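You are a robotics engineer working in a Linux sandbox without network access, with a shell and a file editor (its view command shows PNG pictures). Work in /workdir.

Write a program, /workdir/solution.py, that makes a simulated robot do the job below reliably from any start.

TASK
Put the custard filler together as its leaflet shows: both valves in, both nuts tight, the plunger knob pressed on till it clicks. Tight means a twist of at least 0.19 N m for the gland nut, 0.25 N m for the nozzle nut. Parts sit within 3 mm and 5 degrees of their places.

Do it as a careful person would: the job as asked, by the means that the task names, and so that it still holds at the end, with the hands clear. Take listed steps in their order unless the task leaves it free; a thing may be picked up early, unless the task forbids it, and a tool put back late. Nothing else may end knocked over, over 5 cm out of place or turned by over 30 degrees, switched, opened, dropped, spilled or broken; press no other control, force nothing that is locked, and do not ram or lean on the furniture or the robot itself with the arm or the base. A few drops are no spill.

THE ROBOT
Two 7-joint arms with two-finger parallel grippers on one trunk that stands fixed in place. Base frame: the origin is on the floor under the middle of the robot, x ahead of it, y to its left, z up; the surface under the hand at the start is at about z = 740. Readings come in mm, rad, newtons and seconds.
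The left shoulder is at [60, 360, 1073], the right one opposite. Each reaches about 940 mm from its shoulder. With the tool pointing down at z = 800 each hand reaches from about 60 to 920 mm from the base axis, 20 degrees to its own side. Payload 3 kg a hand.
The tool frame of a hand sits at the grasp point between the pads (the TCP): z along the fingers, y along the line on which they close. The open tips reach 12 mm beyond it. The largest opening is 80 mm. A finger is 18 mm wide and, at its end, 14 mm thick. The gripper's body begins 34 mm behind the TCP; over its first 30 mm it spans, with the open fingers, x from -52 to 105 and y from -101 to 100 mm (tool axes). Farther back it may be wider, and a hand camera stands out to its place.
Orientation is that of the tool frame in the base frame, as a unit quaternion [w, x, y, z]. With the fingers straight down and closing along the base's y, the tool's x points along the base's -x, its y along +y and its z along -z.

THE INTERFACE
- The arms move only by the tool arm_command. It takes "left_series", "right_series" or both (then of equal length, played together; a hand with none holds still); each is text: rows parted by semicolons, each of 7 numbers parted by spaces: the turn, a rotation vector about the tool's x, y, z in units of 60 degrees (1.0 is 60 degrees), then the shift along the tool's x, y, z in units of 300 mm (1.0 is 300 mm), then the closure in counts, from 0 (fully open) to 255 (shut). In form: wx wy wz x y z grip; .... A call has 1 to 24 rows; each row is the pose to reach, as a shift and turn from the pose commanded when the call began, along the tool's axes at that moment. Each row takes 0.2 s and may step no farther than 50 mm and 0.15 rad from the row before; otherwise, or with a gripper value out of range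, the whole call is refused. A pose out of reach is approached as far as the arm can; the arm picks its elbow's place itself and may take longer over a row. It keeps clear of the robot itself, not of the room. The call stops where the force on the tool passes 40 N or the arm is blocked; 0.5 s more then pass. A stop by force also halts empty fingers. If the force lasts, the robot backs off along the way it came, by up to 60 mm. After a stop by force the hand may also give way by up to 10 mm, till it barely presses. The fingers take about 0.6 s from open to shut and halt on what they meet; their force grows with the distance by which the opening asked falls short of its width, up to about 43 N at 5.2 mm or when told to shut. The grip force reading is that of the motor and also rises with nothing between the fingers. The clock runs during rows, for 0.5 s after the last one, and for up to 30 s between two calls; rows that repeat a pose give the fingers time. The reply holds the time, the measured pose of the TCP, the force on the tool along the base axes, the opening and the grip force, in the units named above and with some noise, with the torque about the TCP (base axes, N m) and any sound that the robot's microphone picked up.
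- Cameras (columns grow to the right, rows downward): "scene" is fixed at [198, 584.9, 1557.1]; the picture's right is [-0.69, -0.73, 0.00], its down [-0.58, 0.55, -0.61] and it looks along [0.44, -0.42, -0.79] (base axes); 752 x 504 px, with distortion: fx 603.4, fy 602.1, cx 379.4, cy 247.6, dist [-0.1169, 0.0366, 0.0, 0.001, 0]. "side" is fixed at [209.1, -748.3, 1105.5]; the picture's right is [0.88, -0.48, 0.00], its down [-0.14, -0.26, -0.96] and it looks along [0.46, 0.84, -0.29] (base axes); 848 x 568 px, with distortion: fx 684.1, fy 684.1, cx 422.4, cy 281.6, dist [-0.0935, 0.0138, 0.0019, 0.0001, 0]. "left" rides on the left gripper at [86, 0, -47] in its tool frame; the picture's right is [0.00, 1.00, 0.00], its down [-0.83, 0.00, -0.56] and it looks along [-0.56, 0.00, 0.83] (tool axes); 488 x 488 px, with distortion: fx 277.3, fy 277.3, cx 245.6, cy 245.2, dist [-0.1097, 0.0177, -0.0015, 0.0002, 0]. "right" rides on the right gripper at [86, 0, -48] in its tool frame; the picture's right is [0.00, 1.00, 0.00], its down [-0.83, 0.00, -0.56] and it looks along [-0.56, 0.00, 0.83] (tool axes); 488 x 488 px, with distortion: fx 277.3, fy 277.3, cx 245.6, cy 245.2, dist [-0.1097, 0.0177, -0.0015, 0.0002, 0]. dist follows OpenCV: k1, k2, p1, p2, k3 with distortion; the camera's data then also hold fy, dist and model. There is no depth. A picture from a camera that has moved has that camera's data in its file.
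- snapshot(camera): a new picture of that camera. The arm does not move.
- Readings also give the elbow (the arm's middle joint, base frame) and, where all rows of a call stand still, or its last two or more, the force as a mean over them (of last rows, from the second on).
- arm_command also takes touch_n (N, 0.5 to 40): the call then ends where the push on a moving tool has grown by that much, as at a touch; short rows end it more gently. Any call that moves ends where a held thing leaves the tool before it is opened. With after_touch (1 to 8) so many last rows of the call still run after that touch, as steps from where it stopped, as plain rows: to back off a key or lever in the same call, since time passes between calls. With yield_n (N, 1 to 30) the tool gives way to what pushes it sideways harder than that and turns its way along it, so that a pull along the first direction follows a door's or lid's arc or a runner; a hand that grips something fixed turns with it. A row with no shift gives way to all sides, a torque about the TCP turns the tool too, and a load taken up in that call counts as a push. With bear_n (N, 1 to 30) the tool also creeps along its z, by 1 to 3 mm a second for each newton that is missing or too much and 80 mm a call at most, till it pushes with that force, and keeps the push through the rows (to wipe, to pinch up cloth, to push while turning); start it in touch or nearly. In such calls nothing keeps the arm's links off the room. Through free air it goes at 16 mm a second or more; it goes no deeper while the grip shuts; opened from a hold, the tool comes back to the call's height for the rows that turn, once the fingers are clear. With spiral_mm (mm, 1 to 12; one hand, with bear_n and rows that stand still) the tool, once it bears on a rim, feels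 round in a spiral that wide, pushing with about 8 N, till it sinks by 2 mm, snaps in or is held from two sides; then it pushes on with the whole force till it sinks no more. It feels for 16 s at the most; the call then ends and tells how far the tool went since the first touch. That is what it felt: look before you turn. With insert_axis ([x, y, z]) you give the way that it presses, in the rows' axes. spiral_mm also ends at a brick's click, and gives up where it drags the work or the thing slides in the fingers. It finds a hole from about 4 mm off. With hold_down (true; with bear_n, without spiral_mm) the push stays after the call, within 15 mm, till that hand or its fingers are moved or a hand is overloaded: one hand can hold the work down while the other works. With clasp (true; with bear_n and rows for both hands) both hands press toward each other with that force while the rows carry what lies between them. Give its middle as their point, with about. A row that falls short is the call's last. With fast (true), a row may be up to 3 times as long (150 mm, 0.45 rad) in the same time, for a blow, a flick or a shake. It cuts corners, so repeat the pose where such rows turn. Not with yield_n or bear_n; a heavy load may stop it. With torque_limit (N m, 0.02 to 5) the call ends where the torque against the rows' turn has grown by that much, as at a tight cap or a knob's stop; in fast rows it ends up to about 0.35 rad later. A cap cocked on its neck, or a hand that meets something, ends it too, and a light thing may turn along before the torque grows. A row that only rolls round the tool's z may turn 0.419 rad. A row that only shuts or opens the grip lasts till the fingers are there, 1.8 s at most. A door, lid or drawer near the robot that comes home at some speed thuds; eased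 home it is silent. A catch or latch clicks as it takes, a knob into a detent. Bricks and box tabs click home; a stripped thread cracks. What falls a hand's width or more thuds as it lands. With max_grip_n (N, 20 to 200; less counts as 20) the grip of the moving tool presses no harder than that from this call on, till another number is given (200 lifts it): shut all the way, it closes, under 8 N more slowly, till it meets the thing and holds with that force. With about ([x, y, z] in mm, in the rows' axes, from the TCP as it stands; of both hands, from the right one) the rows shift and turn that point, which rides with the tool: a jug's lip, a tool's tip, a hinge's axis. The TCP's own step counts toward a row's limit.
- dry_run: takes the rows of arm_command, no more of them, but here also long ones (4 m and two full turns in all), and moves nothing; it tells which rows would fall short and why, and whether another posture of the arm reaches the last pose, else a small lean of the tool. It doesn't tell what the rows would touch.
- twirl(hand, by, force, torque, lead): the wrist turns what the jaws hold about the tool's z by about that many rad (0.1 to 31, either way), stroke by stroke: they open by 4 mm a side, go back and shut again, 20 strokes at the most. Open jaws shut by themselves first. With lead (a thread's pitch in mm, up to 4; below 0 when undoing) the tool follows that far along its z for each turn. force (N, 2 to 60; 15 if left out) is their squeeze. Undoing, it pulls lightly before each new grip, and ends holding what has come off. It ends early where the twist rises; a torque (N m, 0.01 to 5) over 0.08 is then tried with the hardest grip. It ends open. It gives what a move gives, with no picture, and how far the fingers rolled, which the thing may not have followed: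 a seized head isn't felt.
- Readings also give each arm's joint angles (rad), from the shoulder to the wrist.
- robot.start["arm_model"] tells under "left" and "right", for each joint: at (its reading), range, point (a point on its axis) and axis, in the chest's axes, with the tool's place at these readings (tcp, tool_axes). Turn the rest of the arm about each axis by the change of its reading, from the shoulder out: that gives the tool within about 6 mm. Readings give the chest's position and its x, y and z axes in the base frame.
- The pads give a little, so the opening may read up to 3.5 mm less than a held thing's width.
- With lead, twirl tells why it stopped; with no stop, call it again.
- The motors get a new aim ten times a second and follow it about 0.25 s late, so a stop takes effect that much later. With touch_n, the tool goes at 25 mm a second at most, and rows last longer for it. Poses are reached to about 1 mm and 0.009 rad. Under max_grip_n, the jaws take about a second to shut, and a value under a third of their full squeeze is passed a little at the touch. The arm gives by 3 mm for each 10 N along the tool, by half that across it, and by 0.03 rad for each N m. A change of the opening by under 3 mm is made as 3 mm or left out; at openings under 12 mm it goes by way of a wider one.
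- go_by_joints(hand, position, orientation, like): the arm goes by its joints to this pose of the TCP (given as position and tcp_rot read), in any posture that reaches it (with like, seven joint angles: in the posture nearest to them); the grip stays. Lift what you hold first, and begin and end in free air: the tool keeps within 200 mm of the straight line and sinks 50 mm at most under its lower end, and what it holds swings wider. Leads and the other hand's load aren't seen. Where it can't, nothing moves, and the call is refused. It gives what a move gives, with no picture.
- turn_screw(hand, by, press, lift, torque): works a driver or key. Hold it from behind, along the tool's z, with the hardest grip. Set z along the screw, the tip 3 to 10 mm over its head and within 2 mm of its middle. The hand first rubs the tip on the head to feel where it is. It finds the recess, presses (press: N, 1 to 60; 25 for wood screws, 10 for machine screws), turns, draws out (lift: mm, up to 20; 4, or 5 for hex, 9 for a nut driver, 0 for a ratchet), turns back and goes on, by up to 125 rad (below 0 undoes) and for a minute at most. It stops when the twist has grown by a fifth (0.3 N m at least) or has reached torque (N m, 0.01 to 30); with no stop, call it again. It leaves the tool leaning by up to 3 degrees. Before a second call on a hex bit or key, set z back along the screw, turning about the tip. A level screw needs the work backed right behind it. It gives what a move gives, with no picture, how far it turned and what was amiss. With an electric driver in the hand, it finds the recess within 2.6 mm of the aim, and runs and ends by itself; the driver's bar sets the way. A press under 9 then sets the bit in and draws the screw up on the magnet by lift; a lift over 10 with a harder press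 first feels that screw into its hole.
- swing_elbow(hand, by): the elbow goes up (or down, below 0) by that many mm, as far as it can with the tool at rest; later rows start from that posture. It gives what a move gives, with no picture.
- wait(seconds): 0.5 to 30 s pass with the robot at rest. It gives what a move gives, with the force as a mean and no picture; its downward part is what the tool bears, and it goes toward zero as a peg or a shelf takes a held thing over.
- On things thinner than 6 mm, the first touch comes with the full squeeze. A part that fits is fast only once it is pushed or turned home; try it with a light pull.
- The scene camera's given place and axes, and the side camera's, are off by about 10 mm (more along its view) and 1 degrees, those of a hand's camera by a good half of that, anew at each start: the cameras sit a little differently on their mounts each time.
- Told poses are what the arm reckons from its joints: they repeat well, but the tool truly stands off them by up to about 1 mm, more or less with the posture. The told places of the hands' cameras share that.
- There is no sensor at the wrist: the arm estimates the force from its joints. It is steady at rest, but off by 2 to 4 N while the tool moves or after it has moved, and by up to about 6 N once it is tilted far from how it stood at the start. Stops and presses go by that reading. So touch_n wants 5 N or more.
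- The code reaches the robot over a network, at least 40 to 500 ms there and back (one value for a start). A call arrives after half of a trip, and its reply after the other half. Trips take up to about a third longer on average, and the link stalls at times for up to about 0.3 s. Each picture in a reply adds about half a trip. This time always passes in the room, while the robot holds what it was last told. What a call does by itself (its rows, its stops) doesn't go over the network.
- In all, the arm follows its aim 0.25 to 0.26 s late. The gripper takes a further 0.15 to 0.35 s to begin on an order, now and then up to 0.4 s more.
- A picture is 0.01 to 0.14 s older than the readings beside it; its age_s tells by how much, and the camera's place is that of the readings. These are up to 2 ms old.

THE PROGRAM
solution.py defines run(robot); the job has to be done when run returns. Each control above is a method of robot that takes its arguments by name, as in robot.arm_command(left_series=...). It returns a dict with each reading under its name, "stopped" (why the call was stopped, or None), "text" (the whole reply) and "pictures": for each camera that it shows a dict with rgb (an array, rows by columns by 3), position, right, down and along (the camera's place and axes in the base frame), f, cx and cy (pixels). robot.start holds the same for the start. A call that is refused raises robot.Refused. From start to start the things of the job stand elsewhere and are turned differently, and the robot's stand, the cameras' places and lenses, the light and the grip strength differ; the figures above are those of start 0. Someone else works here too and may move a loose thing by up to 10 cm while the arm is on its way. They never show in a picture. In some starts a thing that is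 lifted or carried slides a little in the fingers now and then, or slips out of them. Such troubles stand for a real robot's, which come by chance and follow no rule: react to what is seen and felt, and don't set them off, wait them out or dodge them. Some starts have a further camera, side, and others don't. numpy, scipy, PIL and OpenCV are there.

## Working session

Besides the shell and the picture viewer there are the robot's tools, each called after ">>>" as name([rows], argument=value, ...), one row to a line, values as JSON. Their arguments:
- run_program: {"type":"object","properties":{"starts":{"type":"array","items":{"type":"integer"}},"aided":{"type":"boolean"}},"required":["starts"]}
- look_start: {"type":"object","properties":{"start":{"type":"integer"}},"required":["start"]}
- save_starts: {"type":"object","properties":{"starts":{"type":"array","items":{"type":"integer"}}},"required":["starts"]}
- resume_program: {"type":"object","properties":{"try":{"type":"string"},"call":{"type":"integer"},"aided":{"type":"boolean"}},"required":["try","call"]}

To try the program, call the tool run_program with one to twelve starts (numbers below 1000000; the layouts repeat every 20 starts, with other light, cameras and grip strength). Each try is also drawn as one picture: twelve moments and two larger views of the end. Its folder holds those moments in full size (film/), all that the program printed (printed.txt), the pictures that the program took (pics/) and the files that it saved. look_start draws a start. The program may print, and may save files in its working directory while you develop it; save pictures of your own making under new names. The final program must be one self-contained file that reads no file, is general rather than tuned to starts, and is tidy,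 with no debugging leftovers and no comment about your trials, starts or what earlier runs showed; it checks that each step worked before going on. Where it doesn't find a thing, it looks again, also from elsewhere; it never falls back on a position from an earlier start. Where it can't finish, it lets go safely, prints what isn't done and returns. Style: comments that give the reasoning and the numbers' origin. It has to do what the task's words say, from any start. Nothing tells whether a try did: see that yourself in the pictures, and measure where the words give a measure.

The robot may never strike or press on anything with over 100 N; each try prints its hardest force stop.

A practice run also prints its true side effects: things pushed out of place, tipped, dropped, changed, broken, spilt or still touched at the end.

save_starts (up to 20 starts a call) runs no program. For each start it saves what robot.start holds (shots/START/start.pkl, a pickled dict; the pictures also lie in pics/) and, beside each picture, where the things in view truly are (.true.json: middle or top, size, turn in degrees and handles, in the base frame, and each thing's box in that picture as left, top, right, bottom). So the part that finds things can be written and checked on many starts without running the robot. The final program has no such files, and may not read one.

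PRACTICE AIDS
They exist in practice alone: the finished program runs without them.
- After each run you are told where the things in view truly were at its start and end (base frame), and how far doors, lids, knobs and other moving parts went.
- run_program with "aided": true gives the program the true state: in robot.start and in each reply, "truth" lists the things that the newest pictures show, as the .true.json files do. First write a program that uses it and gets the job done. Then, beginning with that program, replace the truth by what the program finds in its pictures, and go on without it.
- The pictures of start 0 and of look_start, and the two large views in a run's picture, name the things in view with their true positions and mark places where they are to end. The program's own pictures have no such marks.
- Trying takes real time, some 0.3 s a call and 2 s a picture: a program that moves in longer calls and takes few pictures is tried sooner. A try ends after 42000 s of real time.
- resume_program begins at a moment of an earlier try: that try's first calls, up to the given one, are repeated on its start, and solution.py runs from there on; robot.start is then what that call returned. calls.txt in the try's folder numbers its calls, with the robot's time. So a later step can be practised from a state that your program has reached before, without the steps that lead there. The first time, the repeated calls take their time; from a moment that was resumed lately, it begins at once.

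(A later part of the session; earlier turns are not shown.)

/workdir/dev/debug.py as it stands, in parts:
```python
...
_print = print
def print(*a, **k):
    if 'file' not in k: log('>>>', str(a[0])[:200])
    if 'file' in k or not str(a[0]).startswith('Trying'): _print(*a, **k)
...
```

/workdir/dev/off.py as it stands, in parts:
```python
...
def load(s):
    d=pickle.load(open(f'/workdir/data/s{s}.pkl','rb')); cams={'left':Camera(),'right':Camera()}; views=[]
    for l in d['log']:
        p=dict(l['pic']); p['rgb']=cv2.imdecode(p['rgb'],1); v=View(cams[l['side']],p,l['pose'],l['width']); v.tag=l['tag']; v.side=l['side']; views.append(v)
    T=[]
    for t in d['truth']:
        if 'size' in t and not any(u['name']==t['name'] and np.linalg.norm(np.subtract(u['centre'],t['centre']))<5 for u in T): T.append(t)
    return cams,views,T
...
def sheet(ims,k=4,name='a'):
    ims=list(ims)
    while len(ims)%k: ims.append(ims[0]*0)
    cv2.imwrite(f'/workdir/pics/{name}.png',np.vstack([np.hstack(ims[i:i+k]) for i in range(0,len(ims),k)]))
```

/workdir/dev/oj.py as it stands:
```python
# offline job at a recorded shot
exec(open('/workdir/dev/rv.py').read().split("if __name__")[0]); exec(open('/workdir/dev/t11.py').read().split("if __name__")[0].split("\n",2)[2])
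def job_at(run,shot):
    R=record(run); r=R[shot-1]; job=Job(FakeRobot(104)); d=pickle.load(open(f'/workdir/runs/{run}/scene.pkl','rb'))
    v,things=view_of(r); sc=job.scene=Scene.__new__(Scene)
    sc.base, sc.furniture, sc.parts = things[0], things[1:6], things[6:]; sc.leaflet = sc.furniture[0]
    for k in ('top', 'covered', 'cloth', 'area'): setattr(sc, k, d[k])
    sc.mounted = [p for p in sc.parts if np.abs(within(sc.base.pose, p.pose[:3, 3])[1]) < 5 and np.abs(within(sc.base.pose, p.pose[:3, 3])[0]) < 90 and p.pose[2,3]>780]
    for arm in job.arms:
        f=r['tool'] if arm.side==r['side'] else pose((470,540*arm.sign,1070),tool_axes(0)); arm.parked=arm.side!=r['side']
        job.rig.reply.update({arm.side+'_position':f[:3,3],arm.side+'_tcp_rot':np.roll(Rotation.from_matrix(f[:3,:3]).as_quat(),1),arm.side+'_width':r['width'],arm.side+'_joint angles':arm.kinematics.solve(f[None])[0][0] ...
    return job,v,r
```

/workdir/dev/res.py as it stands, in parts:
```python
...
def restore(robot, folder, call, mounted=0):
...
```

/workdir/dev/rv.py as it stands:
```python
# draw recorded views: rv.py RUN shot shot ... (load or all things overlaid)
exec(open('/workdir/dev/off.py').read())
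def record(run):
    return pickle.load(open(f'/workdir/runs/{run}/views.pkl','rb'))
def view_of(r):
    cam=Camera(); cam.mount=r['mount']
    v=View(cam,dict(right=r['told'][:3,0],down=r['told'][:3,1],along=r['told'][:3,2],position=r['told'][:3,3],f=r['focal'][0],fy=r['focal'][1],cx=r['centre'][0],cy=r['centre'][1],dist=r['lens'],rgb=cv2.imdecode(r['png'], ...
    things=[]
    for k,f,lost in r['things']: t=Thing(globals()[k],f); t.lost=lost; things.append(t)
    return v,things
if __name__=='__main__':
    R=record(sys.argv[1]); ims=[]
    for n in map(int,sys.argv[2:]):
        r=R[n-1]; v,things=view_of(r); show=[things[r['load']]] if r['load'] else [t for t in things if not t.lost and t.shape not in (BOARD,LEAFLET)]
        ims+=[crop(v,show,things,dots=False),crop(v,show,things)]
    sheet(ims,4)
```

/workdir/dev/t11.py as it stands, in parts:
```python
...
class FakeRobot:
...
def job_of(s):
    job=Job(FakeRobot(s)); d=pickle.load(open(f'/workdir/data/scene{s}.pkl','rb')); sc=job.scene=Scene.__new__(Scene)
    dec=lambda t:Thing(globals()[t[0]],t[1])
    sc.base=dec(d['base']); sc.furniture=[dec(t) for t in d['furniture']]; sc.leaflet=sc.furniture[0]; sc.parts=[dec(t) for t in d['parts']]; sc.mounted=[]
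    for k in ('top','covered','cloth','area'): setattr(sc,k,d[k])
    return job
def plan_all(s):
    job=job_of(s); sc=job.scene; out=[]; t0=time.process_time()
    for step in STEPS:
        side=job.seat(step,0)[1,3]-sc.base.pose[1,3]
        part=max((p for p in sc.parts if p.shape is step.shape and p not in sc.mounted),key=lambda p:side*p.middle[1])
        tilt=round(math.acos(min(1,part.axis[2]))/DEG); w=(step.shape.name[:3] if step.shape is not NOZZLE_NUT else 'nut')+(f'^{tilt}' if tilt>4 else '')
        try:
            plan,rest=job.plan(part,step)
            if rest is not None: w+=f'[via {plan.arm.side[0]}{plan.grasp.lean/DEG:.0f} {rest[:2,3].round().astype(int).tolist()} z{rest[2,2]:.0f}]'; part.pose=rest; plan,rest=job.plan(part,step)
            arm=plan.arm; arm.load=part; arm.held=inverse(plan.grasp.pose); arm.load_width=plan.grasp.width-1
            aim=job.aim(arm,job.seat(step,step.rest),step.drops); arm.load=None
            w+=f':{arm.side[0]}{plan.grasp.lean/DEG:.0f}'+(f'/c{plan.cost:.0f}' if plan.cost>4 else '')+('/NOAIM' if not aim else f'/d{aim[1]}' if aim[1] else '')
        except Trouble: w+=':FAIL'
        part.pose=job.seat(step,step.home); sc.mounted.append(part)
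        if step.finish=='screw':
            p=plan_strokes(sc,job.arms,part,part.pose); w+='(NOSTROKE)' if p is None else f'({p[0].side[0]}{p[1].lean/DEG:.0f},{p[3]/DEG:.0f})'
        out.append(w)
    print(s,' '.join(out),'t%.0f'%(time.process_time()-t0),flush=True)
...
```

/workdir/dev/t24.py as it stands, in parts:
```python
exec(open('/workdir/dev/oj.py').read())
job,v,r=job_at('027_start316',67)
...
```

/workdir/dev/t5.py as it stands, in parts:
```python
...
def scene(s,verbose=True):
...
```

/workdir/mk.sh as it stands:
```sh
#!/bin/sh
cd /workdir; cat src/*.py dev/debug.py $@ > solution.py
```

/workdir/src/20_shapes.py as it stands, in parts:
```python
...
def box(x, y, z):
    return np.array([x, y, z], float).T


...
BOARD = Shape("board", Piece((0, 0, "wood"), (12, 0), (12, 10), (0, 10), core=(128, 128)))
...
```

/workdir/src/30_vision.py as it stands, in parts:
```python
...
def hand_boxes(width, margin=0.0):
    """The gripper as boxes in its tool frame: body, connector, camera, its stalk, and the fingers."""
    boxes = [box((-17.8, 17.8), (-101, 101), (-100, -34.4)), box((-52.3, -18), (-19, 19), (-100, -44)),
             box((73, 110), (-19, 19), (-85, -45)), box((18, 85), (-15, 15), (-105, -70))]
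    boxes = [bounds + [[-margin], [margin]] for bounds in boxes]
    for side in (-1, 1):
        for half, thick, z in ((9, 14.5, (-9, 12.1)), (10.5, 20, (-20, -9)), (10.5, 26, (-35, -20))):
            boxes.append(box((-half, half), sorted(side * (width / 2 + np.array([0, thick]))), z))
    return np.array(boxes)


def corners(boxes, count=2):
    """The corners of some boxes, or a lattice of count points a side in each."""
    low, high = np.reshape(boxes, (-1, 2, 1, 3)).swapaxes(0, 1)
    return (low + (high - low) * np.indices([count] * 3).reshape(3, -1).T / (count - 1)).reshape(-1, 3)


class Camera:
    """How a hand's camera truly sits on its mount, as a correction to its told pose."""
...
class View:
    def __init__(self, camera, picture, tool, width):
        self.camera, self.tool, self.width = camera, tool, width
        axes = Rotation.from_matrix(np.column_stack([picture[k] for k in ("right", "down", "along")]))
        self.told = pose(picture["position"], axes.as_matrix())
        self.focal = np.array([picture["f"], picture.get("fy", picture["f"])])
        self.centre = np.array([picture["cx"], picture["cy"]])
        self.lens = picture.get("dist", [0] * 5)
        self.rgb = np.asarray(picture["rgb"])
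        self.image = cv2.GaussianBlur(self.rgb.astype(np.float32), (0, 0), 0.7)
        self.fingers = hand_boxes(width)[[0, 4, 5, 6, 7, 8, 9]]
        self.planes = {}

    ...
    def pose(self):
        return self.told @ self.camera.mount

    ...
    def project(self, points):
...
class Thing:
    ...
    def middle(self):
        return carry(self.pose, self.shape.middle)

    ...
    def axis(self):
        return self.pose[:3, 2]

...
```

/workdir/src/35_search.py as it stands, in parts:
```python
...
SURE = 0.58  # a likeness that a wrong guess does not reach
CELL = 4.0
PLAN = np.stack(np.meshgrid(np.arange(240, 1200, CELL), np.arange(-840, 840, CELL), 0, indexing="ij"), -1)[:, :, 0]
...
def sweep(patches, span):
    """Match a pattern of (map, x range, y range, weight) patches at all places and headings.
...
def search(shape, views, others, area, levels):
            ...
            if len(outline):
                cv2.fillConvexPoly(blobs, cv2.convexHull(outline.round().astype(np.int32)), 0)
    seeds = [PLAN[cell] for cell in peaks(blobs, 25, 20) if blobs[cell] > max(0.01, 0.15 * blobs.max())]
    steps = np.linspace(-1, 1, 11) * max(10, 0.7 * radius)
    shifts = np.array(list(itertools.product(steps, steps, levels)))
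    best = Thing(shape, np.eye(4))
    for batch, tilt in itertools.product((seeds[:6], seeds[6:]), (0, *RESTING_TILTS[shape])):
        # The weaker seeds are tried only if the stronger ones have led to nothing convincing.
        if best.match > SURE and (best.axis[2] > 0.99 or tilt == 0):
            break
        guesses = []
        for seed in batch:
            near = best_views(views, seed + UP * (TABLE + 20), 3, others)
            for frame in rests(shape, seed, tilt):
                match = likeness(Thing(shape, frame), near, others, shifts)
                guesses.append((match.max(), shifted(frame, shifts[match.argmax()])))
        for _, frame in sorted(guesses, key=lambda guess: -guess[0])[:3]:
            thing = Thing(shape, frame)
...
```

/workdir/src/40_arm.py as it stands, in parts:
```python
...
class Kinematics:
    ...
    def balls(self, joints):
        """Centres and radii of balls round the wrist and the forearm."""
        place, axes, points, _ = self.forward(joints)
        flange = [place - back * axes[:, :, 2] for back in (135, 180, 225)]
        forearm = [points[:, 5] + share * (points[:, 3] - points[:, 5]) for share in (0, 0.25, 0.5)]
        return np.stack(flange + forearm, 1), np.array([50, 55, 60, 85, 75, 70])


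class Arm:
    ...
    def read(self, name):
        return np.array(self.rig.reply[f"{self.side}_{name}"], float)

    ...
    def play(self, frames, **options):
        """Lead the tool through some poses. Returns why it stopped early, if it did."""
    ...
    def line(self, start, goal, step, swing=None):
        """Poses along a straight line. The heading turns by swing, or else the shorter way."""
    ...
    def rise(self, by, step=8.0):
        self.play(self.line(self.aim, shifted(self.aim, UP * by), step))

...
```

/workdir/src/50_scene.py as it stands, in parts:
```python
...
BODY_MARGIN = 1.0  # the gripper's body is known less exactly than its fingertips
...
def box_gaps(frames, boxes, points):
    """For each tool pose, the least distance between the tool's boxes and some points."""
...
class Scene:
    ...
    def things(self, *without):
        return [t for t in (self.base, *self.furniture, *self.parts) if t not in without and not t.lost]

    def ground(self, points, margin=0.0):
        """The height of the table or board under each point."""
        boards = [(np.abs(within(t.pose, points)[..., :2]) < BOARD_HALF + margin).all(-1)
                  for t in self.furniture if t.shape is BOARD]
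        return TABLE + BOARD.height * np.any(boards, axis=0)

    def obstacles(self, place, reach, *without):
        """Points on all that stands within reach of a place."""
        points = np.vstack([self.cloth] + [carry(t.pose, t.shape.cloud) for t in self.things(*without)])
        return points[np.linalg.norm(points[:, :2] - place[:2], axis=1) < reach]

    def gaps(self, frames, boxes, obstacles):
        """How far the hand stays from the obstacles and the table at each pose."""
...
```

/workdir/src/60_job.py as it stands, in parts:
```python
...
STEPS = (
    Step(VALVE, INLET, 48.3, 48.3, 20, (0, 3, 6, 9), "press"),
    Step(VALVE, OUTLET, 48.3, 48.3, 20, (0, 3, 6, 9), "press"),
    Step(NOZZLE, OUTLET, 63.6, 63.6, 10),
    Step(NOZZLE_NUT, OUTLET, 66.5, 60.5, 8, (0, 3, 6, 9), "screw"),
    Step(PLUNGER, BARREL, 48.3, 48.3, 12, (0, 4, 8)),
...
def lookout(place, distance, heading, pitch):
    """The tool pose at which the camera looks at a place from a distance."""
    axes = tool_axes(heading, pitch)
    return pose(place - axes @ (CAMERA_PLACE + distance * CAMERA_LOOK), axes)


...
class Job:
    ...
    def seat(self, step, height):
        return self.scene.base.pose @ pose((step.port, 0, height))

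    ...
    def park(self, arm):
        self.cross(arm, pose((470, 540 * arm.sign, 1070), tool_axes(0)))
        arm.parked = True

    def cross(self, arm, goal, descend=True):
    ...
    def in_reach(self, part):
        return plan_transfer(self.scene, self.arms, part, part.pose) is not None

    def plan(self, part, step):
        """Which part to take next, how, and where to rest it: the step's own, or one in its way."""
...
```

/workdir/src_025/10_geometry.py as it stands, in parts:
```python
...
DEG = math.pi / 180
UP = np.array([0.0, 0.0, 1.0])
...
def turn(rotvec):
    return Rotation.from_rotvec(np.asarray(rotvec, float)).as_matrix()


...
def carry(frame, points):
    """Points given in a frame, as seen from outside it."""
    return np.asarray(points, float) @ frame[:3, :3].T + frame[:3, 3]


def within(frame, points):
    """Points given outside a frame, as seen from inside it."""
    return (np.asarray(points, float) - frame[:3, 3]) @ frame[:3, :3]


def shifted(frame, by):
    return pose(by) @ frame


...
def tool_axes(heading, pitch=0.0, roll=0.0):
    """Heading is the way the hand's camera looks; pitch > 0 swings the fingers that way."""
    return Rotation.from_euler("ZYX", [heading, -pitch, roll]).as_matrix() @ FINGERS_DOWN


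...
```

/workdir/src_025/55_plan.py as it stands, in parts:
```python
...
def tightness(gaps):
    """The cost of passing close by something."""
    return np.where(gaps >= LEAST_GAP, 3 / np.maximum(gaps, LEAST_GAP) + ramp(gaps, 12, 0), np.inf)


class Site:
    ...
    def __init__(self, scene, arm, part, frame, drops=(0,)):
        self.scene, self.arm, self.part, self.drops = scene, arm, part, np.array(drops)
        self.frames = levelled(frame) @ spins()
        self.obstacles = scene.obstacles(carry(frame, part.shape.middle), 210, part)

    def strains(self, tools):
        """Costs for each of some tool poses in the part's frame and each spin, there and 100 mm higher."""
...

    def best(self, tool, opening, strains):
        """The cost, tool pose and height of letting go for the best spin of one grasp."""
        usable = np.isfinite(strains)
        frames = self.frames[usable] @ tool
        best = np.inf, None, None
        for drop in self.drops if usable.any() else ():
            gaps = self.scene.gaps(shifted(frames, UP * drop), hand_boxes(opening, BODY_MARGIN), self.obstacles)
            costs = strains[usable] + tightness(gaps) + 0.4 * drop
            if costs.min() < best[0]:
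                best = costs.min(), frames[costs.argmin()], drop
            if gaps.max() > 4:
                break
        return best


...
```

>>> resume_program(try="027_start316", call=519, aided=true)

```text
start 316: the program ran to its end; ended at 955 s after 35 calls; force stops 0; side effects: filler plunger is still touched; picture: runs/028_start316/film.png
truly, at the start (base frame, mm): filler pump base middle [695.0, -5.0, 796.0], turned 165.0 degrees; poppet valve middle [674.0, 217.0, 767.0], turned -54.0 degrees; poppet valve middle [721.0, -320.0, 767.0], turned 75.0 degrees; pump plunger middle [563.0, 100.0, 750.0], turned -166.0 degrees; dose collar middle [583.0, -250.0, 747.0], turned -177.0 degrees; filling nozzle middle [795.0, -299.0, 789.0], turned -158.0 degrees; custard hopper middle [780.0, 320.0, 816.0], turned -98.0 degrees; hopper lid middle [663.0, 430.0, 764.0], turned 118.0 degrees; gland nut middle [769.0, 431.0, 758.0], turned 95.0 degrees; plunger knob middle [814.0, -384.0, 766.0], turned -142.0 degrees; nozzle nut middle [745.0, -415.0, 758.0], turned -90.0 degrees; hopper board middle [711.0, 300.0, 755.0], turned -98.0 degrees; nozzle board middle [755.0, -330.0, 747.0], turned -90.0 degrees
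truly, at the end (base frame, mm): filler pump base middle [693.0, -6.0, 796.0], turned 165.0 degrees; poppet valve middle [614.0, 14.0, 805.0], turned -63.0 degrees; poppet valve middle [773.0, -27.0, 805.0], turned 116.0 degrees; pump plunger middle [649.0, 233.0, 969.0], turned -170.0 degrees; dose collar middle [583.0, -250.0, 747.0], turned -177.0 degrees; filling nozzle middle [614.0, 15.0, 843.0], turned 68.0 degrees; custard hopper middle [780.0, 320.0, 816.0], turned -98.0 degrees; hopper lid middle [663.0, 430.0, 764.0], turned 118.0 degrees; gland nut middle [769.0, 431.0, 758.0], turned 95.0 degrees; plunger knob middle [814.0, -384.0, 766.0], turned -142.0 degrees; nozzle nut middle [614.0, 15.0, 809.0], turned 95.0 degrees; hopper board middle [711.0, 300.0, 755.0], turned -98.0 degrees
start [563.7 101.4 793.5] 27.5 [ 1.1 -1.7  2.7] [([694.0, -5.0, 796.0], 165.0)] [ 297.9 -221.  1247.8]
6 [564.4 103.5 770. ] 27.5 [1.7 4.7 9.1] [([694.0, -5.0, 796.0], 165.0)] [ 301.1 -209.1 1233. ]
0 [563.6 104.  762.8] 27.5 [1.6 5.2 6. ] [([694.0, -5.0, 796.0], 165.0)] [ 303.9 -207.8 1228.2]
shut [563.5 104.2 761.9] 10.9 [-0.3  4.1  3.6] [([694.0, -5.0, 797.0], 165.0)] [ 304.2 -208.  1226.9]
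up [562.9 101.7 778.6] 10.9 [0. 0. 0.] [([693.0, -6.0, 796.0], 165.0)] [ 303.1 -217.  1239. ]
up [564.1 101.4 799.1] 10.9 [ 0.8 -0.4  2.6] [([693.0, -6.0, 796.0], 165.0)] [ 297.  -223.  1250.9]
up [564.2 101.  819.5] 10.9 [ 1.3 -1.3  1.2] [([693.0, -6.0, 796.0], 165.0)] [ 290.1 -227.9 1262.9]
up [564.  101.9 839.7] 10.9 [ 0.7 -1.1  0.1] [([693.0, -6.0, 796.0], 165.0)] [ 282.8 -231.9 1273.9]
top [564.1 102.  966.2] 10.9 [1.7 0.1 1.4] [([693.0, -6.0, 796.0], 165.0)] [ 235.  -258.1 1328.8]
[ 0.4  0.4  0.4  1.9  0.2  0.6 -0.9]
across [90.9 10.3 -0.8] [573.5 117.1 965.9] 10.9 [ 1.1 -1.2  0.6] [([693.0, -6.0, 796.0], 165.0)] [ 247. -233. 1308.]
across [101.1  -0.6  -2.1] [580.9 132.4 965.8] 10.9 [ 1.3 -1.2  1.5] [([693.0, -6.0, 796.0], 165.0)] [ 255.9 -205.9 1284. ]
across [111.6 -11.1  -3.3] [589.5 147.2 966.2] 10.9 [ 0.6 -0.6  1. ] [([693.0, -6.0, 796.0], 165.0)] [ 259.  -178.9 1257.9]
across [122.  -22.1  -3.9] [598.6 163.1 966.3] 10.9 [-0.1 -1.2  1.1] [([693.0, -6.0, 796.0], 165.0)] [ 253.9 -153.1 1233.9]
across [132.4 -32.9  -4.8] [606.2 178.1 965.5] 10.9 [-0.9 -1.2  1.6] [([693.0, -6.0, 796.0], 165.0)] [ 244.9 -135.8 1223. ]
across [142.9 -43.5  -5.9] [614.5 192.8 966.4] 10.9 [ 0.2 -1.6  1.6] [([693.0, -6.0, 796.0], 165.0)] [ 233.8 -128.  1222.9]
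across [153.  -54.1  -7.1] [622.9 208.4 966.4] 10.9 [-0.9 -1.6 -0.1] [([693.0, -6.0, 796.0], 165.0)] [ 224.8 -122.9 1226. ]
across [164.  -64.9  -7.6] [631.5 223.  965.6] 10.9 [-1.8 -2.4  0.6] [([693.0, -6.0, 796.0], 165.0)] [ 218.1 -119.  1226.1]
across [171.  -72.   -8.1] [636.6 232.8 965.3] 10.9 [-2.2 -2.1  1.4] [([693.0, -6.0, 796.0], 165.0)] [ 214.1 -114.  1222. ]
```

```bash
cd /workdir && export OPENBLAS_NUM_THREADS=1 && cat > dev/r316.py <<'E'

def run(robot):
    job = restore(robot, '027_start316', 519); arm = job.arms[1]; arm.opening = 20.7 if arm.width < 24 else 27.7
    out = []
    def shot(cams):
        for c in cams:
            try: p = job.rig.robot.snapshot(camera=c)['pictures'][c]
            except Exception as e: _print(c, e); continue
            out.append(dict(pic={k: p[k] for k in p}, cam=c, tools=[a.pose for a in job.arms], joints=[a.read('joint angles') for a in job.arms], widths=[a.width for a in job.arms]))
    goal = shifted(arm.pose, UP * -33.8)
    left = job.arms[0]
    left.opening = left.width
    job.cross(left, lookout(np.array([600, 40, 880.]), 330, -130 * DEG, 25 * DEG))
    shot(['scene', 'left'])
    for k in range(11):
        arm.play([shifted(arm.aim, -UP * 2.5)] * 3); _print(arm.pose[:3, 3], arm.read('contact_force'), arm.read('torque') * 10)
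        if k == 6: shot(['scene', 'left'])
    arm.rise(200)
    job.park(left)
    # the right hand's wrist seen by the left camera from several sides
    job.cross(arm, pose((620, -120, 1000), tool_axes(0)))
    job.cross(left, lookout(np.array([620, -120, 1130.]), 330, -90 * DEG, 50 * DEG))
    for h in (0, 45, 90, 135, 180, -45, -90, -135):
        try: job.cross(arm, pose((620, -120, 1000), tool_axes(h * DEG))); shot(['left'])
        except Trouble as t: _print(h, t)
    pickle.dump(out, open('wrist.pkl', 'wb'))
E
./mk.sh dev/res.py dev/r316.py
```

```text
(no output)
```

>>> resume_program(try="027_start316", call=519, aided=true)

```text
start 316: the program crashed; ended at 968 s after 29 calls; force stops 0; side effects: none; picture: runs/029_start316/film.png
truly, at the start (base frame, mm): filler pump base middle [695.0, -5.0, 796.0], turned 165.0 degrees; poppet valve middle [674.0, 217.0, 767.0], turned -54.0 degrees; poppet valve middle [721.0, -320.0, 767.0], turned 75.0 degrees; pump plunger middle [563.0, 100.0, 750.0], turned -166.0 degrees; dose collar middle [583.0, -250.0, 747.0], turned -177.0 degrees; filling nozzle middle [795.0, -299.0, 789.0], turned -158.0 degrees; custard hopper middle [780.0, 320.0, 816.0], turned -98.0 degrees; hopper lid middle [663.0, 430.0, 764.0], turned 118.0 degrees; gland nut middle [769.0, 431.0, 758.0], turned 95.0 degrees; plunger knob middle [814.0, -384.0, 766.0], turned -142.0 degrees; nozzle nut middle [745.0, -415.0, 758.0], turned -90.0 degrees; hopper board middle [711.0, 300.0, 755.0], turned -98.0 degrees; nozzle board middle [755.0, -330.0, 747.0], turned -90.0 degrees
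truly, at the end (base frame, mm): filler pump base middle [694.0, -5.0, 796.0], turned 165.0 degrees; poppet valve middle [774.0, -27.0, 805.0], turned 115.0 degrees; pump plunger middle [563.0, 100.0, 750.0], turned -166.0 degrees; dose collar middle [583.0, -250.0, 747.0], turned -177.0 degrees; filling nozzle middle [615.0, 17.0, 843.0], turned 67.0 degrees; custard hopper middle [780.0, 320.0, 816.0], turned -98.0 degrees; hopper lid middle [663.0, 430.0, 764.0], turned 118.0 degrees; gland nut middle [769.0, 431.0, 758.0], turned 95.0 degrees; plunger knob middle [814.0, -384.0, 766.0], turned -142.0 degrees; nozzle nut middle [615.0, 17.0, 809.0], turned 94.0 degrees; nozzle board middle [755.0, -330.0, 747.0], turned -90.0 degrees
[563.7 101.4 791.8] [-0.4 -1.   2.2] [ 2.  -2.5 -1.8]
[563.7 101.5 788.7] [-0.1 -1.3  2.6] [ 2.  -1.3 -1.2]
[564.  101.9 786.7] [ 1.  -0.6  2.8] [ 1.6 -0.3  0. ]
[563.9 102.1 784.2] [1.7 0.8 3.3] [0.6 0.5 0.5]
[563.9 102.  782.4] [0.7 0.3 5.2] [-1.3 -1.7  1. ]
[563.8 102.3 780.2] [0.7 1.1 4.5] [-2.9 -2.1  1.2]
[564.3 102.4 778.4] [0.  1.8 6.6] [-5.4 -3.1  1.1]
[563.8 103.  776.2] [0.7 1.5 6.2] [-3.9 -2.2  0.4]
[563.7 103.4 774.4] [0.9 2.7 6. ] [-6.2 -3.7  1. ]
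[563.9 103.3 771.9] [0.8 4.3 6.3] [-8.3 -3.   3.1]
[564.4 103.5 770. ] [-0.2  4.   9. ] [-10.1  -5.5   3.2]
Traceback (most recent call last):
  File "solution.py", line 1891, in run
    job.cross(left, lookout(np.array([620, -120, 1130.]), 330, -90 * DEG, 50 * DEG))
    ~~~~~~~~~^^^^^^^^^^^^^^^^^^^^^^^^^^^^^^^^^^^^^^^^^^^^^^^^^^^^^^^^^^^^^^^^^^^^^^^
  File "solution.py", line 1292, in cross
    raise Trouble("there is no clear way")
<run_path>.Trouble: there is no clear way
```

```bash
cd /workdir && ls runs/029_start316/pics; cat > dev/r316.py <<'E'

def run(robot):
    job = restore(robot, '027_start316', 519); arm = job.arms[1]; arm.opening = 20.7 if arm.width < 24 else 27.7
    out = []
    def shot(cams):
        for c in cams:
            try: p = job.rig.robot.snapshot(camera=c)['pictures'][c]
            except Exception as e: _print(c, e); continue
            out.append(dict(pic={k: p[k] for k in p}, cam=c, tools=[a.pose for a in job.arms], joints=[a.read('joint angles') for a in job.arms], widths=[a.width for a in job.arms], mount=job.arms[0].camera.mount))
    left = job.arms[0]
    left.opening = left.width
    arm.rise(200)
    job.cross(arm, pose((620, -120, 1000), tool_axes(0)))
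    left.sweep(left.line(left.aim, lookout(np.array([620, -120, 1120.]), 330, -90 * DEG, 50 * DEG), 30))
    for h in (0, 45, 90, 135, -45, -90, -135):
        try: job.cross(arm, pose((620, -120, 1000), tool_axes(h * DEG))); shot(['left'])
        except Trouble as t: _print(h, t)
    pickle.dump(out, open('wrist.pkl', 'wb'))
E
./mk.sh dev/res.py dev/r316.py
```

```text
568_right.json
568_right.png
573_scene.json
573_scene.png
574_left.json
574_left.png
582_scene.json
582_scene.png
583_left.json
583_left.png
```

>>> resume_program(try="027_start316", call=519, aided=false)

```text
start 316: the program ran to its end; ended at 974 s after 33 calls; force stops 0; side effects: none; picture: runs/030_start316/film.png
truly, at the start (base frame, mm): filler pump base middle [695.0, -5.0, 796.0], turned 165.0 degrees; poppet valve middle [674.0, 217.0, 767.0], turned -54.0 degrees; poppet valve middle [721.0, -320.0, 767.0], turned 75.0 degrees; pump plunger middle [563.0, 100.0, 750.0], turned -166.0 degrees; dose collar middle [583.0, -250.0, 747.0], turned -177.0 degrees; filling nozzle middle [795.0, -299.0, 789.0], turned -158.0 degrees; custard hopper middle [780.0, 320.0, 816.0], turned -98.0 degrees; hopper lid middle [663.0, 430.0, 764.0], turned 118.0 degrees; gland nut middle [769.0, 431.0, 758.0], turned 95.0 degrees; plunger knob middle [814.0, -384.0, 766.0], turned -142.0 degrees; nozzle nut middle [745.0, -415.0, 758.0], turned -90.0 degrees; hopper board middle [711.0, 300.0, 755.0], turned -98.0 degrees; nozzle board middle [755.0, -330.0, 747.0], turned -90.0 degrees
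truly, at the end (base frame, mm): filler pump base middle [694.0, -5.0, 796.0], turned 165.0 degrees; poppet valve middle [774.0, -27.0, 805.0], turned 115.0 degrees; pump plunger middle [563.0, 100.0, 750.0], turned -166.0 degrees; dose collar middle [583.0, -250.0, 747.0], turned -177.0 degrees; filling nozzle middle [615.0, 17.0, 843.0], turned 67.0 degrees; custard hopper middle [780.0, 320.0, 816.0], turned -98.0 degrees; hopper lid middle [663.0, 430.0, 764.0], turned 118.0 degrees; gland nut middle [769.0, 431.0, 758.0], turned 95.0 degrees; plunger knob middle [814.0, -384.0, 766.0], turned -142.0 degrees; nozzle nut middle [615.0, 17.0, 809.0], turned 94.0 degrees; nozzle board middle [755.0, -330.0, 747.0], turned -90.0 degrees
```

```bash
cd /workdir && export OPENBLAS_NUM_THREADS=1 && cat > dev/t25.py <<'E'
exec(open('/workdir/dev/oj.py').read())
out=pickle.load(open('/workdir/runs/030_start316/wrist.pkl','rb'))
job=Job(FakeRobot(104)); ims=[]
for o in out[:6]:
    cam=Camera(); cam.mount=o['mount']; v=View(cam,o['pic'],o['tools'][0],o['widths'][0])
    im=cv2.resize(v.rgb[::-1,::-1,::-1].copy(),None,fx=2,fy=2,interpolation=cv2.INTER_CUBIC)
    P=lambda pts:((np.array([487,487])-v.project(pts))*2+0.5)
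    T=o['tools'][1]
    for b in hand_boxes(o['widths'][1])[:4]:
        c=P(carry(T,corners(b)))
        for i in range(8):
            for j in (1,2,4):
                if not i&j: cv2.line(im,tuple(c[i].astype(int)),tuple(c[i|j].astype(int)),(0,255,0),1)
    cs,rs=job.arms[1].kinematics.balls(o['joints'][1][None])
    for c,r in zip(cs[0],rs):
        d=within(v.pose,c)[2]; cv2.circle(im,tuple(P(c[None])[0].astype(int)),int(2*277*r/d),(255,255,0),1)
    cv2.circle(im,tuple(P(carry(T,[[36,-64,-118.6]]))[0].astype(int)),4,(0,0,255),-1)
    cv2.putText(im,'j7 %.2f'%o['joints'][1][6],(220,230),0,1,(0,0,255),2)
    ims.append(im[190:790,190:790])
sheet(ims,3)
E
python dev/t25.py
```

```text
(no output)
```

View /workdir/pics/a.png

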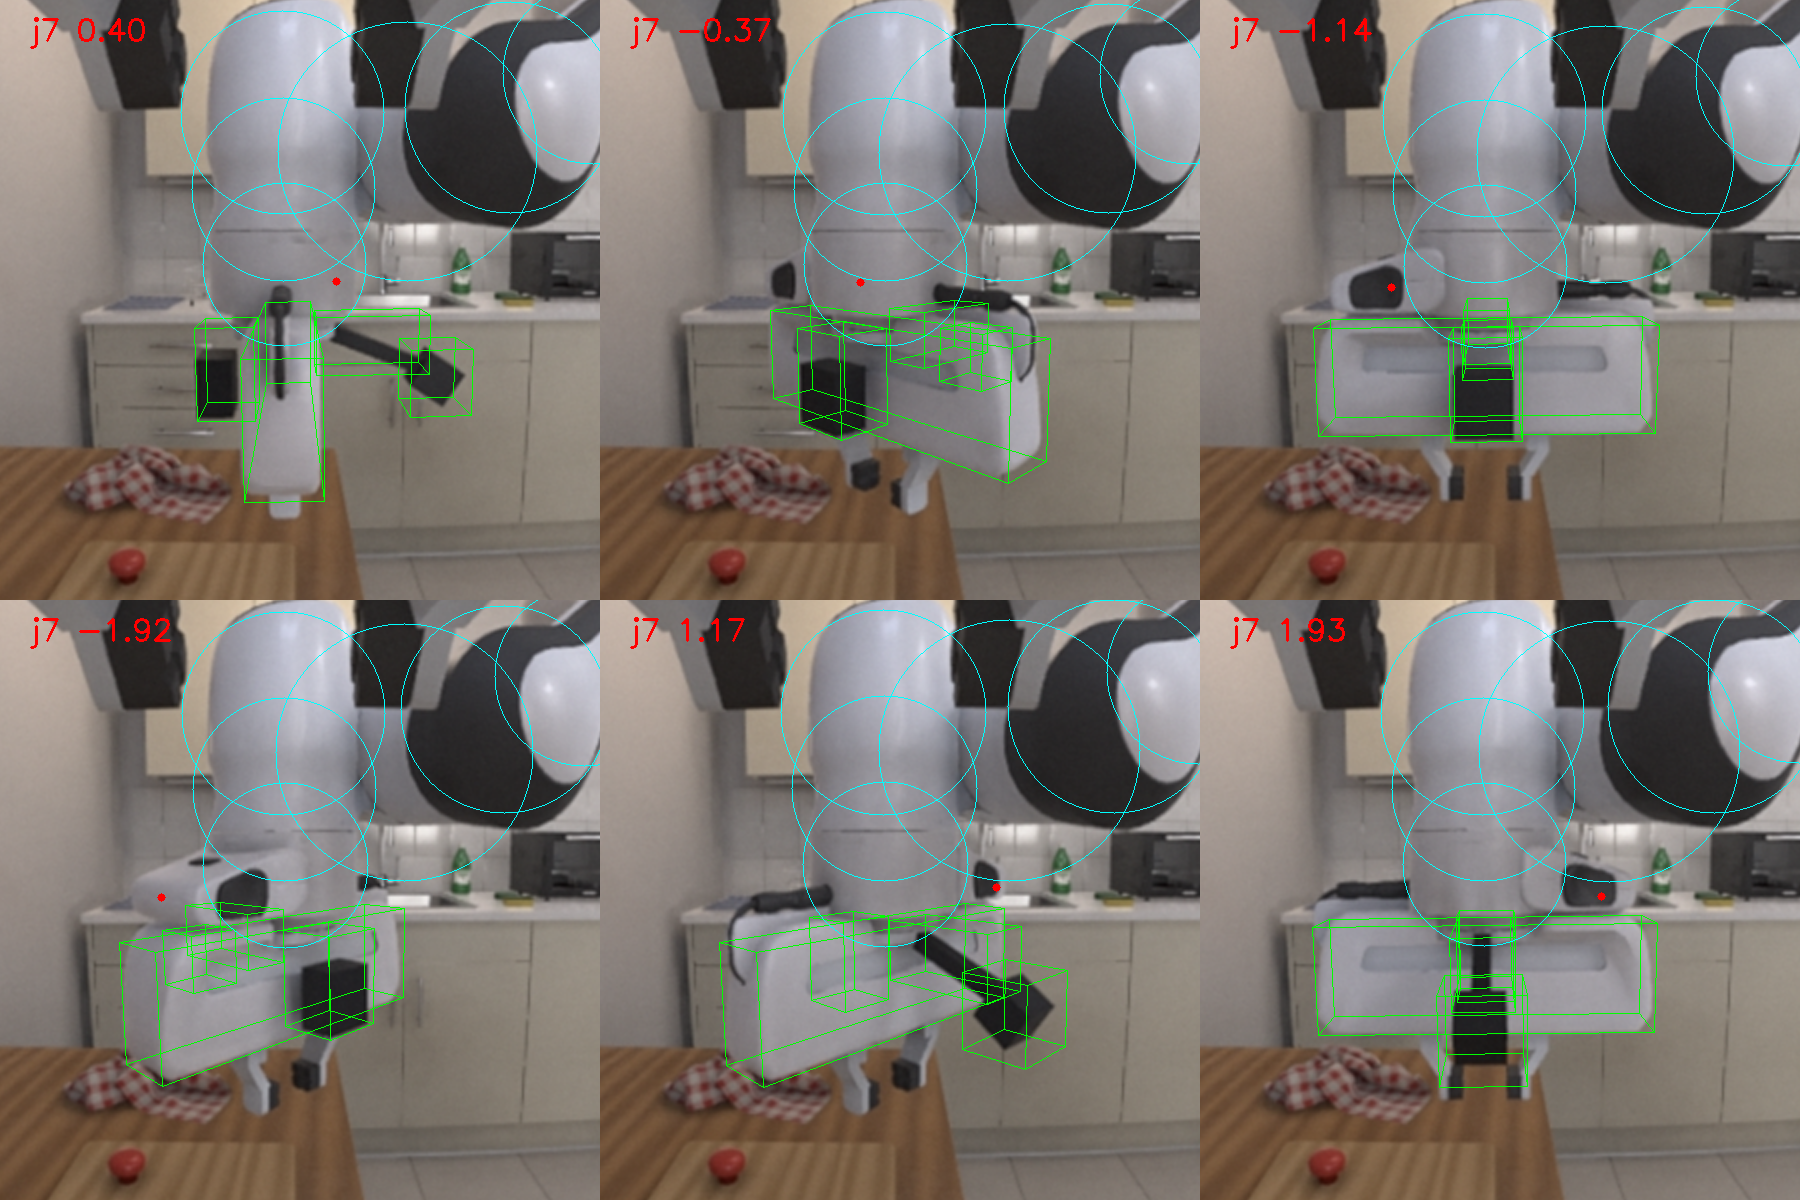

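```bash
cd /workdir && export OPENBLAS_NUM_THREADS=1 && cp -r src src_027 && python - <<'E'
import re
def sub(f,a,b):
    s=open(f).read(); assert s.count(a)==1,(f,a,s.count(a)); open(f,'w').write(s.replace(a,b))
sub('src/30_vision.py','''    """The gripper as boxes in its tool frame: body, connector, camera, its stalk, and the fingers."""
    boxes = [box((-17.8, 17.8), (-101, 101), (-100, -34.4)), box((-52.3, -18), (-19, 19), (-100, -44)),
             box((73, 110), (-19, 19), (-85, -45)), box((18, 85), (-15, 15), (-105, -70))]
    boxes = [bounds + [[-margin], [margin]] for bounds in boxes]
    for side in (-1, 1):
        for half, thick, z in ((9, 14.5, (-9, 12.1)), (10.5, 20, (-20, -9)), (10.5, 26, (-35, -20))):
            boxes.append(box((-half, half), sorted(side * (width / 2 + np.array([0, thick]))), z))
    return np.array(boxes)
''','''    """The gripper as boxes in its tool frame, from its description and from pictures of it."""
    fingers = [box((-half, half), sorted(side * (width / 2 + np.array([0, thick]))), z) for side in (-1, 1)
               for half, thick, z in ((9, 14.5, (-9, 12.1)), (10.5, 20, (-20, -9)), (10.5, 26, (-35, -20)))]
    body = [box((-17.8, 17.8), (-101, 101), (-100, -34.4)),  # palm
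            box((-52.3, -18), (-19, 19), (-100, -44)),  # connector
            box((73, 110), (-19, 19), (-85, -45)),  # camera
            box((18, 85), (-15, 15), (-105, -70)),  # its stalk
            box((-32, 32), (-104, 110), (-120, -80)),  # flange and cable
            box((-47, 47), (-100, 0), (-147, -103))]  # handle on the wrist
    return np.array(fingers + [bounds + [[-margin], [margin]] for bounds in body])
''')
sub('src/30_vision.py','self.fingers = hand_boxes(width)[[0, 4, 5, 6, 7, 8, 9]]','self.fingers = hand_boxes(width)[:7]  # with the palm')
sub('src/35_search.py','''        if best.match > SURE and (best.axis[2] > 0.99 or tilt == 0):
''','''        if best.match > SURE and tilt == 0:
''')
sub('src/55_plan.py','''        self.obstacles = scene.obstacles(carry(frame, part.shape.middle), 210, part)
''','''        self.obstacles = scene.obstacles(carry(frame, part.shape.middle), 230, part)
        self.everything = np.vstack([self.obstacles, carry(frame, part.shape.cloud)])
''')
sub('src/55_plan.py','''            gaps = self.scene.gaps(shifted(frames, UP * drop), hand_boxes(opening, BODY_MARGIN), self.obstacles)
            costs = strains[usable] + tightness(gaps) + 0.4 * drop
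            if costs.min() < best[0]:
''','''            gaps = self.scene.gaps(shifted(frames, UP * drop), boxes, self.obstacles)
            costs = strains[usable] + tightness(gaps) + 0.4 * drop
            if costs.min() < best[0] and self.open_above(shifted(frames[costs.argmin()], UP * drop), boxes):
''')
sub('src/55_plan.py','''        frames = self.frames[usable] @ tool
        best = np.inf''','''        frames, boxes = self.frames[usable] @ tool, hand_boxes(opening, BODY_MARGIN)
        best = np.inf''')
sub('src/55_plan.py','''    def best(self, tool''','''    def open_above(self, frame, boxes):
        """Whether the hand can come straight down to a pose, or has to pass something that overhangs."""
        way = np.array([shifted(frame, UP * lift) for lift in (8, 16, 28, 44, 64)])
        return box_gaps(way, boxes, self.everything).min() > 0.5

    def best(self, tool''')
sub('dev/t11.py',"plan,rest=job.plan(part,step)\n            if rest","taken,plan,rest=job.plan(part,step)\n            if taken is not part: w+=f'[aside {taken.shape.name}]'; taken.pose=rest; taken,plan,rest=job.plan(part,step)\n            if rest")
sub('dev/t11.py',"part.pose=rest; plan,rest=job.plan(part,step)","part.pose=rest; taken,plan,rest=job.plan(part,step)")
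E
ls data | head -50 | tr '\n' ' '; (python dev/t11.py 100 101 102 103 104 105 106 107 108 109 > /tmp/a.txt 2>&1 &) ; python dev/t11.py 110 111 112 113 114 115 116 117 118 119 > /tmp/b.txt 2>&1; sleep 20; cat /tmp/a.txt /tmp/b.txt
```

```text
cal.pkl col.pkl s1.pkl s100.pkl s101.pkl s102.pkl s103.pkl s104.pkl s105.pkl s106.pkl s107.pkl s108.pkl s109.pkl s110.pkl s111.pkl s112.pkl s113.pkl s114.pkl s115.pkl s116.pkl s117.pkl s118.pkl s119.pkl scene100.pkl scene101.pkl scene102.pkl scene103.pkl scene104.pkl scene105.pkl scene106.pkl scene107.pkl scene108.pkl scene109.pkl scene110.pkl scene111.pkl scene112.pkl scene113.pkl scene114.pkl scene115.pkl scene116.pkl scene117.pkl scene118.pkl scene119.pkl 100 val:r0 val^104:r58/c14/d9 noz:r0 nut:r-40/c6(r-36,104) plu:l0 gla:l0(l0,136) col:r0 kno:r0 hop:l0 lid:l0 t18
101 val:l0/c4 val:r30/c6/d3 noz:r30 nut:r-30/c7(r-26,8) plu^95[via l-105 [568, 54] z-0]:l-74/c8 gla:l0(l0,136) col:r10/c5 kno:r10 hop:l0 lid:l0 t23
102 val:l0/c4 val^105[via l-105 [668, 40] z-0]:l58/c14/d9 noz:r0 nut:r-40/c5(r-44,80) plu:r0 gla:l0(l0,136) col^91:r74/c8 kno:r0 hop:l0 lid:l0 t24
103 val:r10/c5 val:r0 noz:r0 nut:r-40/c6(l-36,104) plu:r0 gla:l0(r0,136) col:r0/c4 kno:r0 hop:l20 lid:r10 t16
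104 val:l0 val:r0 noz:r0 nut:r-40/c5(r-36,80) plu:r0 gla:l0(l0,136) col:r0 kno:r0 hop:l0 lid:l0 t20
105 val:r0/c4 val:r0 noz:r0 nut:r-40/c6(l-36,104) plu:r0 gla:l0(l0,136) col:l0/c4 kno:r0 hop:l0 lid:r0 t20
106 val:l0 val:l0/c4 noz:l0 nut:l-40/c6(l-30,44) plu:l0 gla^19:r0(l0,136) col:r0/c4 kno:r10 hop:l0 lid:l0 t22
107 val:r0 val:l0 noz:r0 nut:r-40/c5(r-36,80) plu:l0 gla:l20/c4(l0,136) col^32:r20/c5 kno:r0 hop:l0 lid:r0 t18
108 val:r0 val:r0 noz:r0 nut:r-40/c6(r-36,104) plu:l0 gla:r0(l0,136) col:r0 kno:r0 hop:l20 lid:r0 t18
109 val:l0/c4 val:l20/c6/d3 noz:r40 nut:r-40/c10/d3(l-26,8) plu^81[via l-105 [584, -46] z-0]:l-74/c8 gla:l0(l0,136) col:l10/c5 kno:r20 hop:l0 lid:l0 t26
110 val:r0 val:l20/c5/d3 noz:r40 nut[via r0 [640, -164] z1]:l-40/c6(l-44,10) plu:l10 gla^15:l30(l0,136) col:r20/c5 kno:r20 hop:l0 lid:l0 t24
111 val^105[via l90 [580, 272] z-0]:l50/c13/d9 val:r0 noz:r0 nut:r-40/c6(r-36,104) plu:l0 gla^15:r0(r0,136) col:r0/c4 kno:r0 hop:l0 lid:r0 t29
112 val:l20/c6/d3 val:r0/c4 noz:r0 nut:r-40/c6(r-36,44) plu^96:l-74/c10 gla:l20(r20,104) col:r10/c5 kno:r20 hop:l10 lid^22:l20 t20
113 val:l0/c4 val:r0 noz:r0 nut:r-40/c5(r-36,60) plu:l0 gla:l0(l0,136) col:r10/c5 kno:r10 hop:l0 lid:l0 t21
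114 val:r0/c4 val^106[aside hopper][via l-148 [676, 352] z-0]:l58/c14/d9 noz:r30 nut:r-30/c7(l-44,60) plu:l0 gla:l10(l0,136) col:r20/c5 kno:r20 hop:r10 lid^27:l20 t28
115 val:l0 val:r0/c4 noz:r0 nut:r-40/c5(r-44,44) plu:r0 gla^18:l-20(l0,136) col^90:r74/c7 kno:r0 hop:l0 lid:l0 t24
116 val:r0/c5 val:l0 noz:r0 nut:r-40/c6(r-36,104) plu^95[via l90 [640, 194] z-0]:l74/c8 gla:l0(l0,136) col:r0/c4 kno:r0 hop:l20 lid:l20 t27
117 val:l0 val:r0 noz:r0 nut:r-40/c5(r-36,80) plu:l0 gla:l0(l0,136) col:r0 kno:r0 hop:l0 lid:r0 t19
118 val:r20/c5/d3 val:r0 noz:r0 nut:r-40/c5(r-36,60) plu:r0 gla^18:r0(r0,136) col:r0 kno:r0 hop:l20 lid^17:l20 t20
119 val:r0/c4 val:r0 noz:r0 nut:r-40/c5(r-36,80) plu:l0 gla:r0(l0,136) col:r0/c4 kno:r0 hop:l0 lid:l0 t22
```

```bash
cd /workdir && export OPENBLAS_NUM_THREADS=1 && cat > dev/t26.py <<'E'
# fallen parts: can the planner get them home?
exec(open('/workdir/dev/t11.py').read().split("if __name__")[0])
CASES=[(0,104),(2,102),(3,0),(3,90),(3,180),(4,95),(5,90),(5,180),(6,90),(7,62),(7,180),(8,90),(8,180),(9,139),(9,180)]
def trial(s,i,tilt,rng):
    job=job_of(s); sc=job.scene
    for k,step in enumerate(STEPS):
        side=job.seat(step,0)[1,3]-sc.base.pose[1,3]
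        part=max((p for p in sc.parts if p.shape is step.shape and p not in sc.mounted),key=lambda p:side*p.middle[1])
        if k==i: break
        part.pose=job.seat(step,step.home); sc.mounted.append(part)
    tree=cKDTree(np.vstack([carry(t.pose,t.shape.cloud) for t in sc.things(part) if t.shape is not BOARD]))
    home=part.middle
    while True:
        t=rng.random()**2; place=home*(1-t)+t*sc.base.middle+rng.normal(0,50,3); place[2]=0
        axes=turn(UP*rng.uniform(0,6.3))@turn([0,tilt*DEG,0]); f=pose(place-axes@part.shape.middle,axes)
        pts=carry(f,part.shape.cloud); g=sc.ground(pts)
        if np.ptp(g): continue
        f=shifted(f,UP*(g[0]-pts[:,2].min())); cell=tuple(((place[:2]-PLAN[0,0,:2])/CELL).astype(int))
        if tree.query(carry(f,part.shape.cloud))[0].min()>2 and sc.top[cell] and np.abs(within(sc.base.pose,place)[:2]/(122,58)).max()>1: break
    part.pose=f; w=''; t0=time.process_time()
    try:
        for _ in range(4):
            taken,plan,rest=job.plan(part,step); w+=('A' if taken is not part else 'v' if rest is not None else '')+f'{plan.grasp.lean/DEG:.0f} '
            if rest is None: break
            taken.pose=rest
    except Trouble: w+=f'FAIL s{s} at {place[:2].round()} axis {axes[:,2].round(1)} reach {job.in_reach(part)}'
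    return w+'(%.0fs)'%(time.process_time()-t0)
if __name__=='__main__':
    rng=np.random.default_rng(int(sys.argv[1])); n=int(sys.argv[2])
    for i,tilt in [CASES[int(k)] for k in sys.argv[3:]] or CASES:
        print(STEPS[i].shape.name,tilt,' | '.join(trial(rng.integers(100,120),i,tilt,rng) for _ in range(n)),flush=True)
E
(timeout 570 python dev/t26.py 1 5 0 1 2 3 4 5 6 > /tmp/a.txt 2>&1 &) ; timeout 570 python dev/t26.py 2 5 7 8 9 10 11 12 13 14 > /tmp/b.txt 2>&1; cat /tmp/a.txt /tmp/b.txt
```

```text
valve 104 v120 58 (9s) | 66 (2s) | v-105 58 (15s) | 58 (1s) | A0 v105 58 (15s)
nozzle 102 -74 (1s) | -74 (1s) | 58 (1s) | v105 -74 (4s) | 66 (1s)
nozzle nut 0 -30 (1s) | -40 (3s) | -40 (2s) | v0 -40 (5s) | v0 -40 (5s)
nozzle nut 90 -58 (1s) | 40 (1s) | -74 (1s) | -58 (2s) | v-58 -40 (6s)
```

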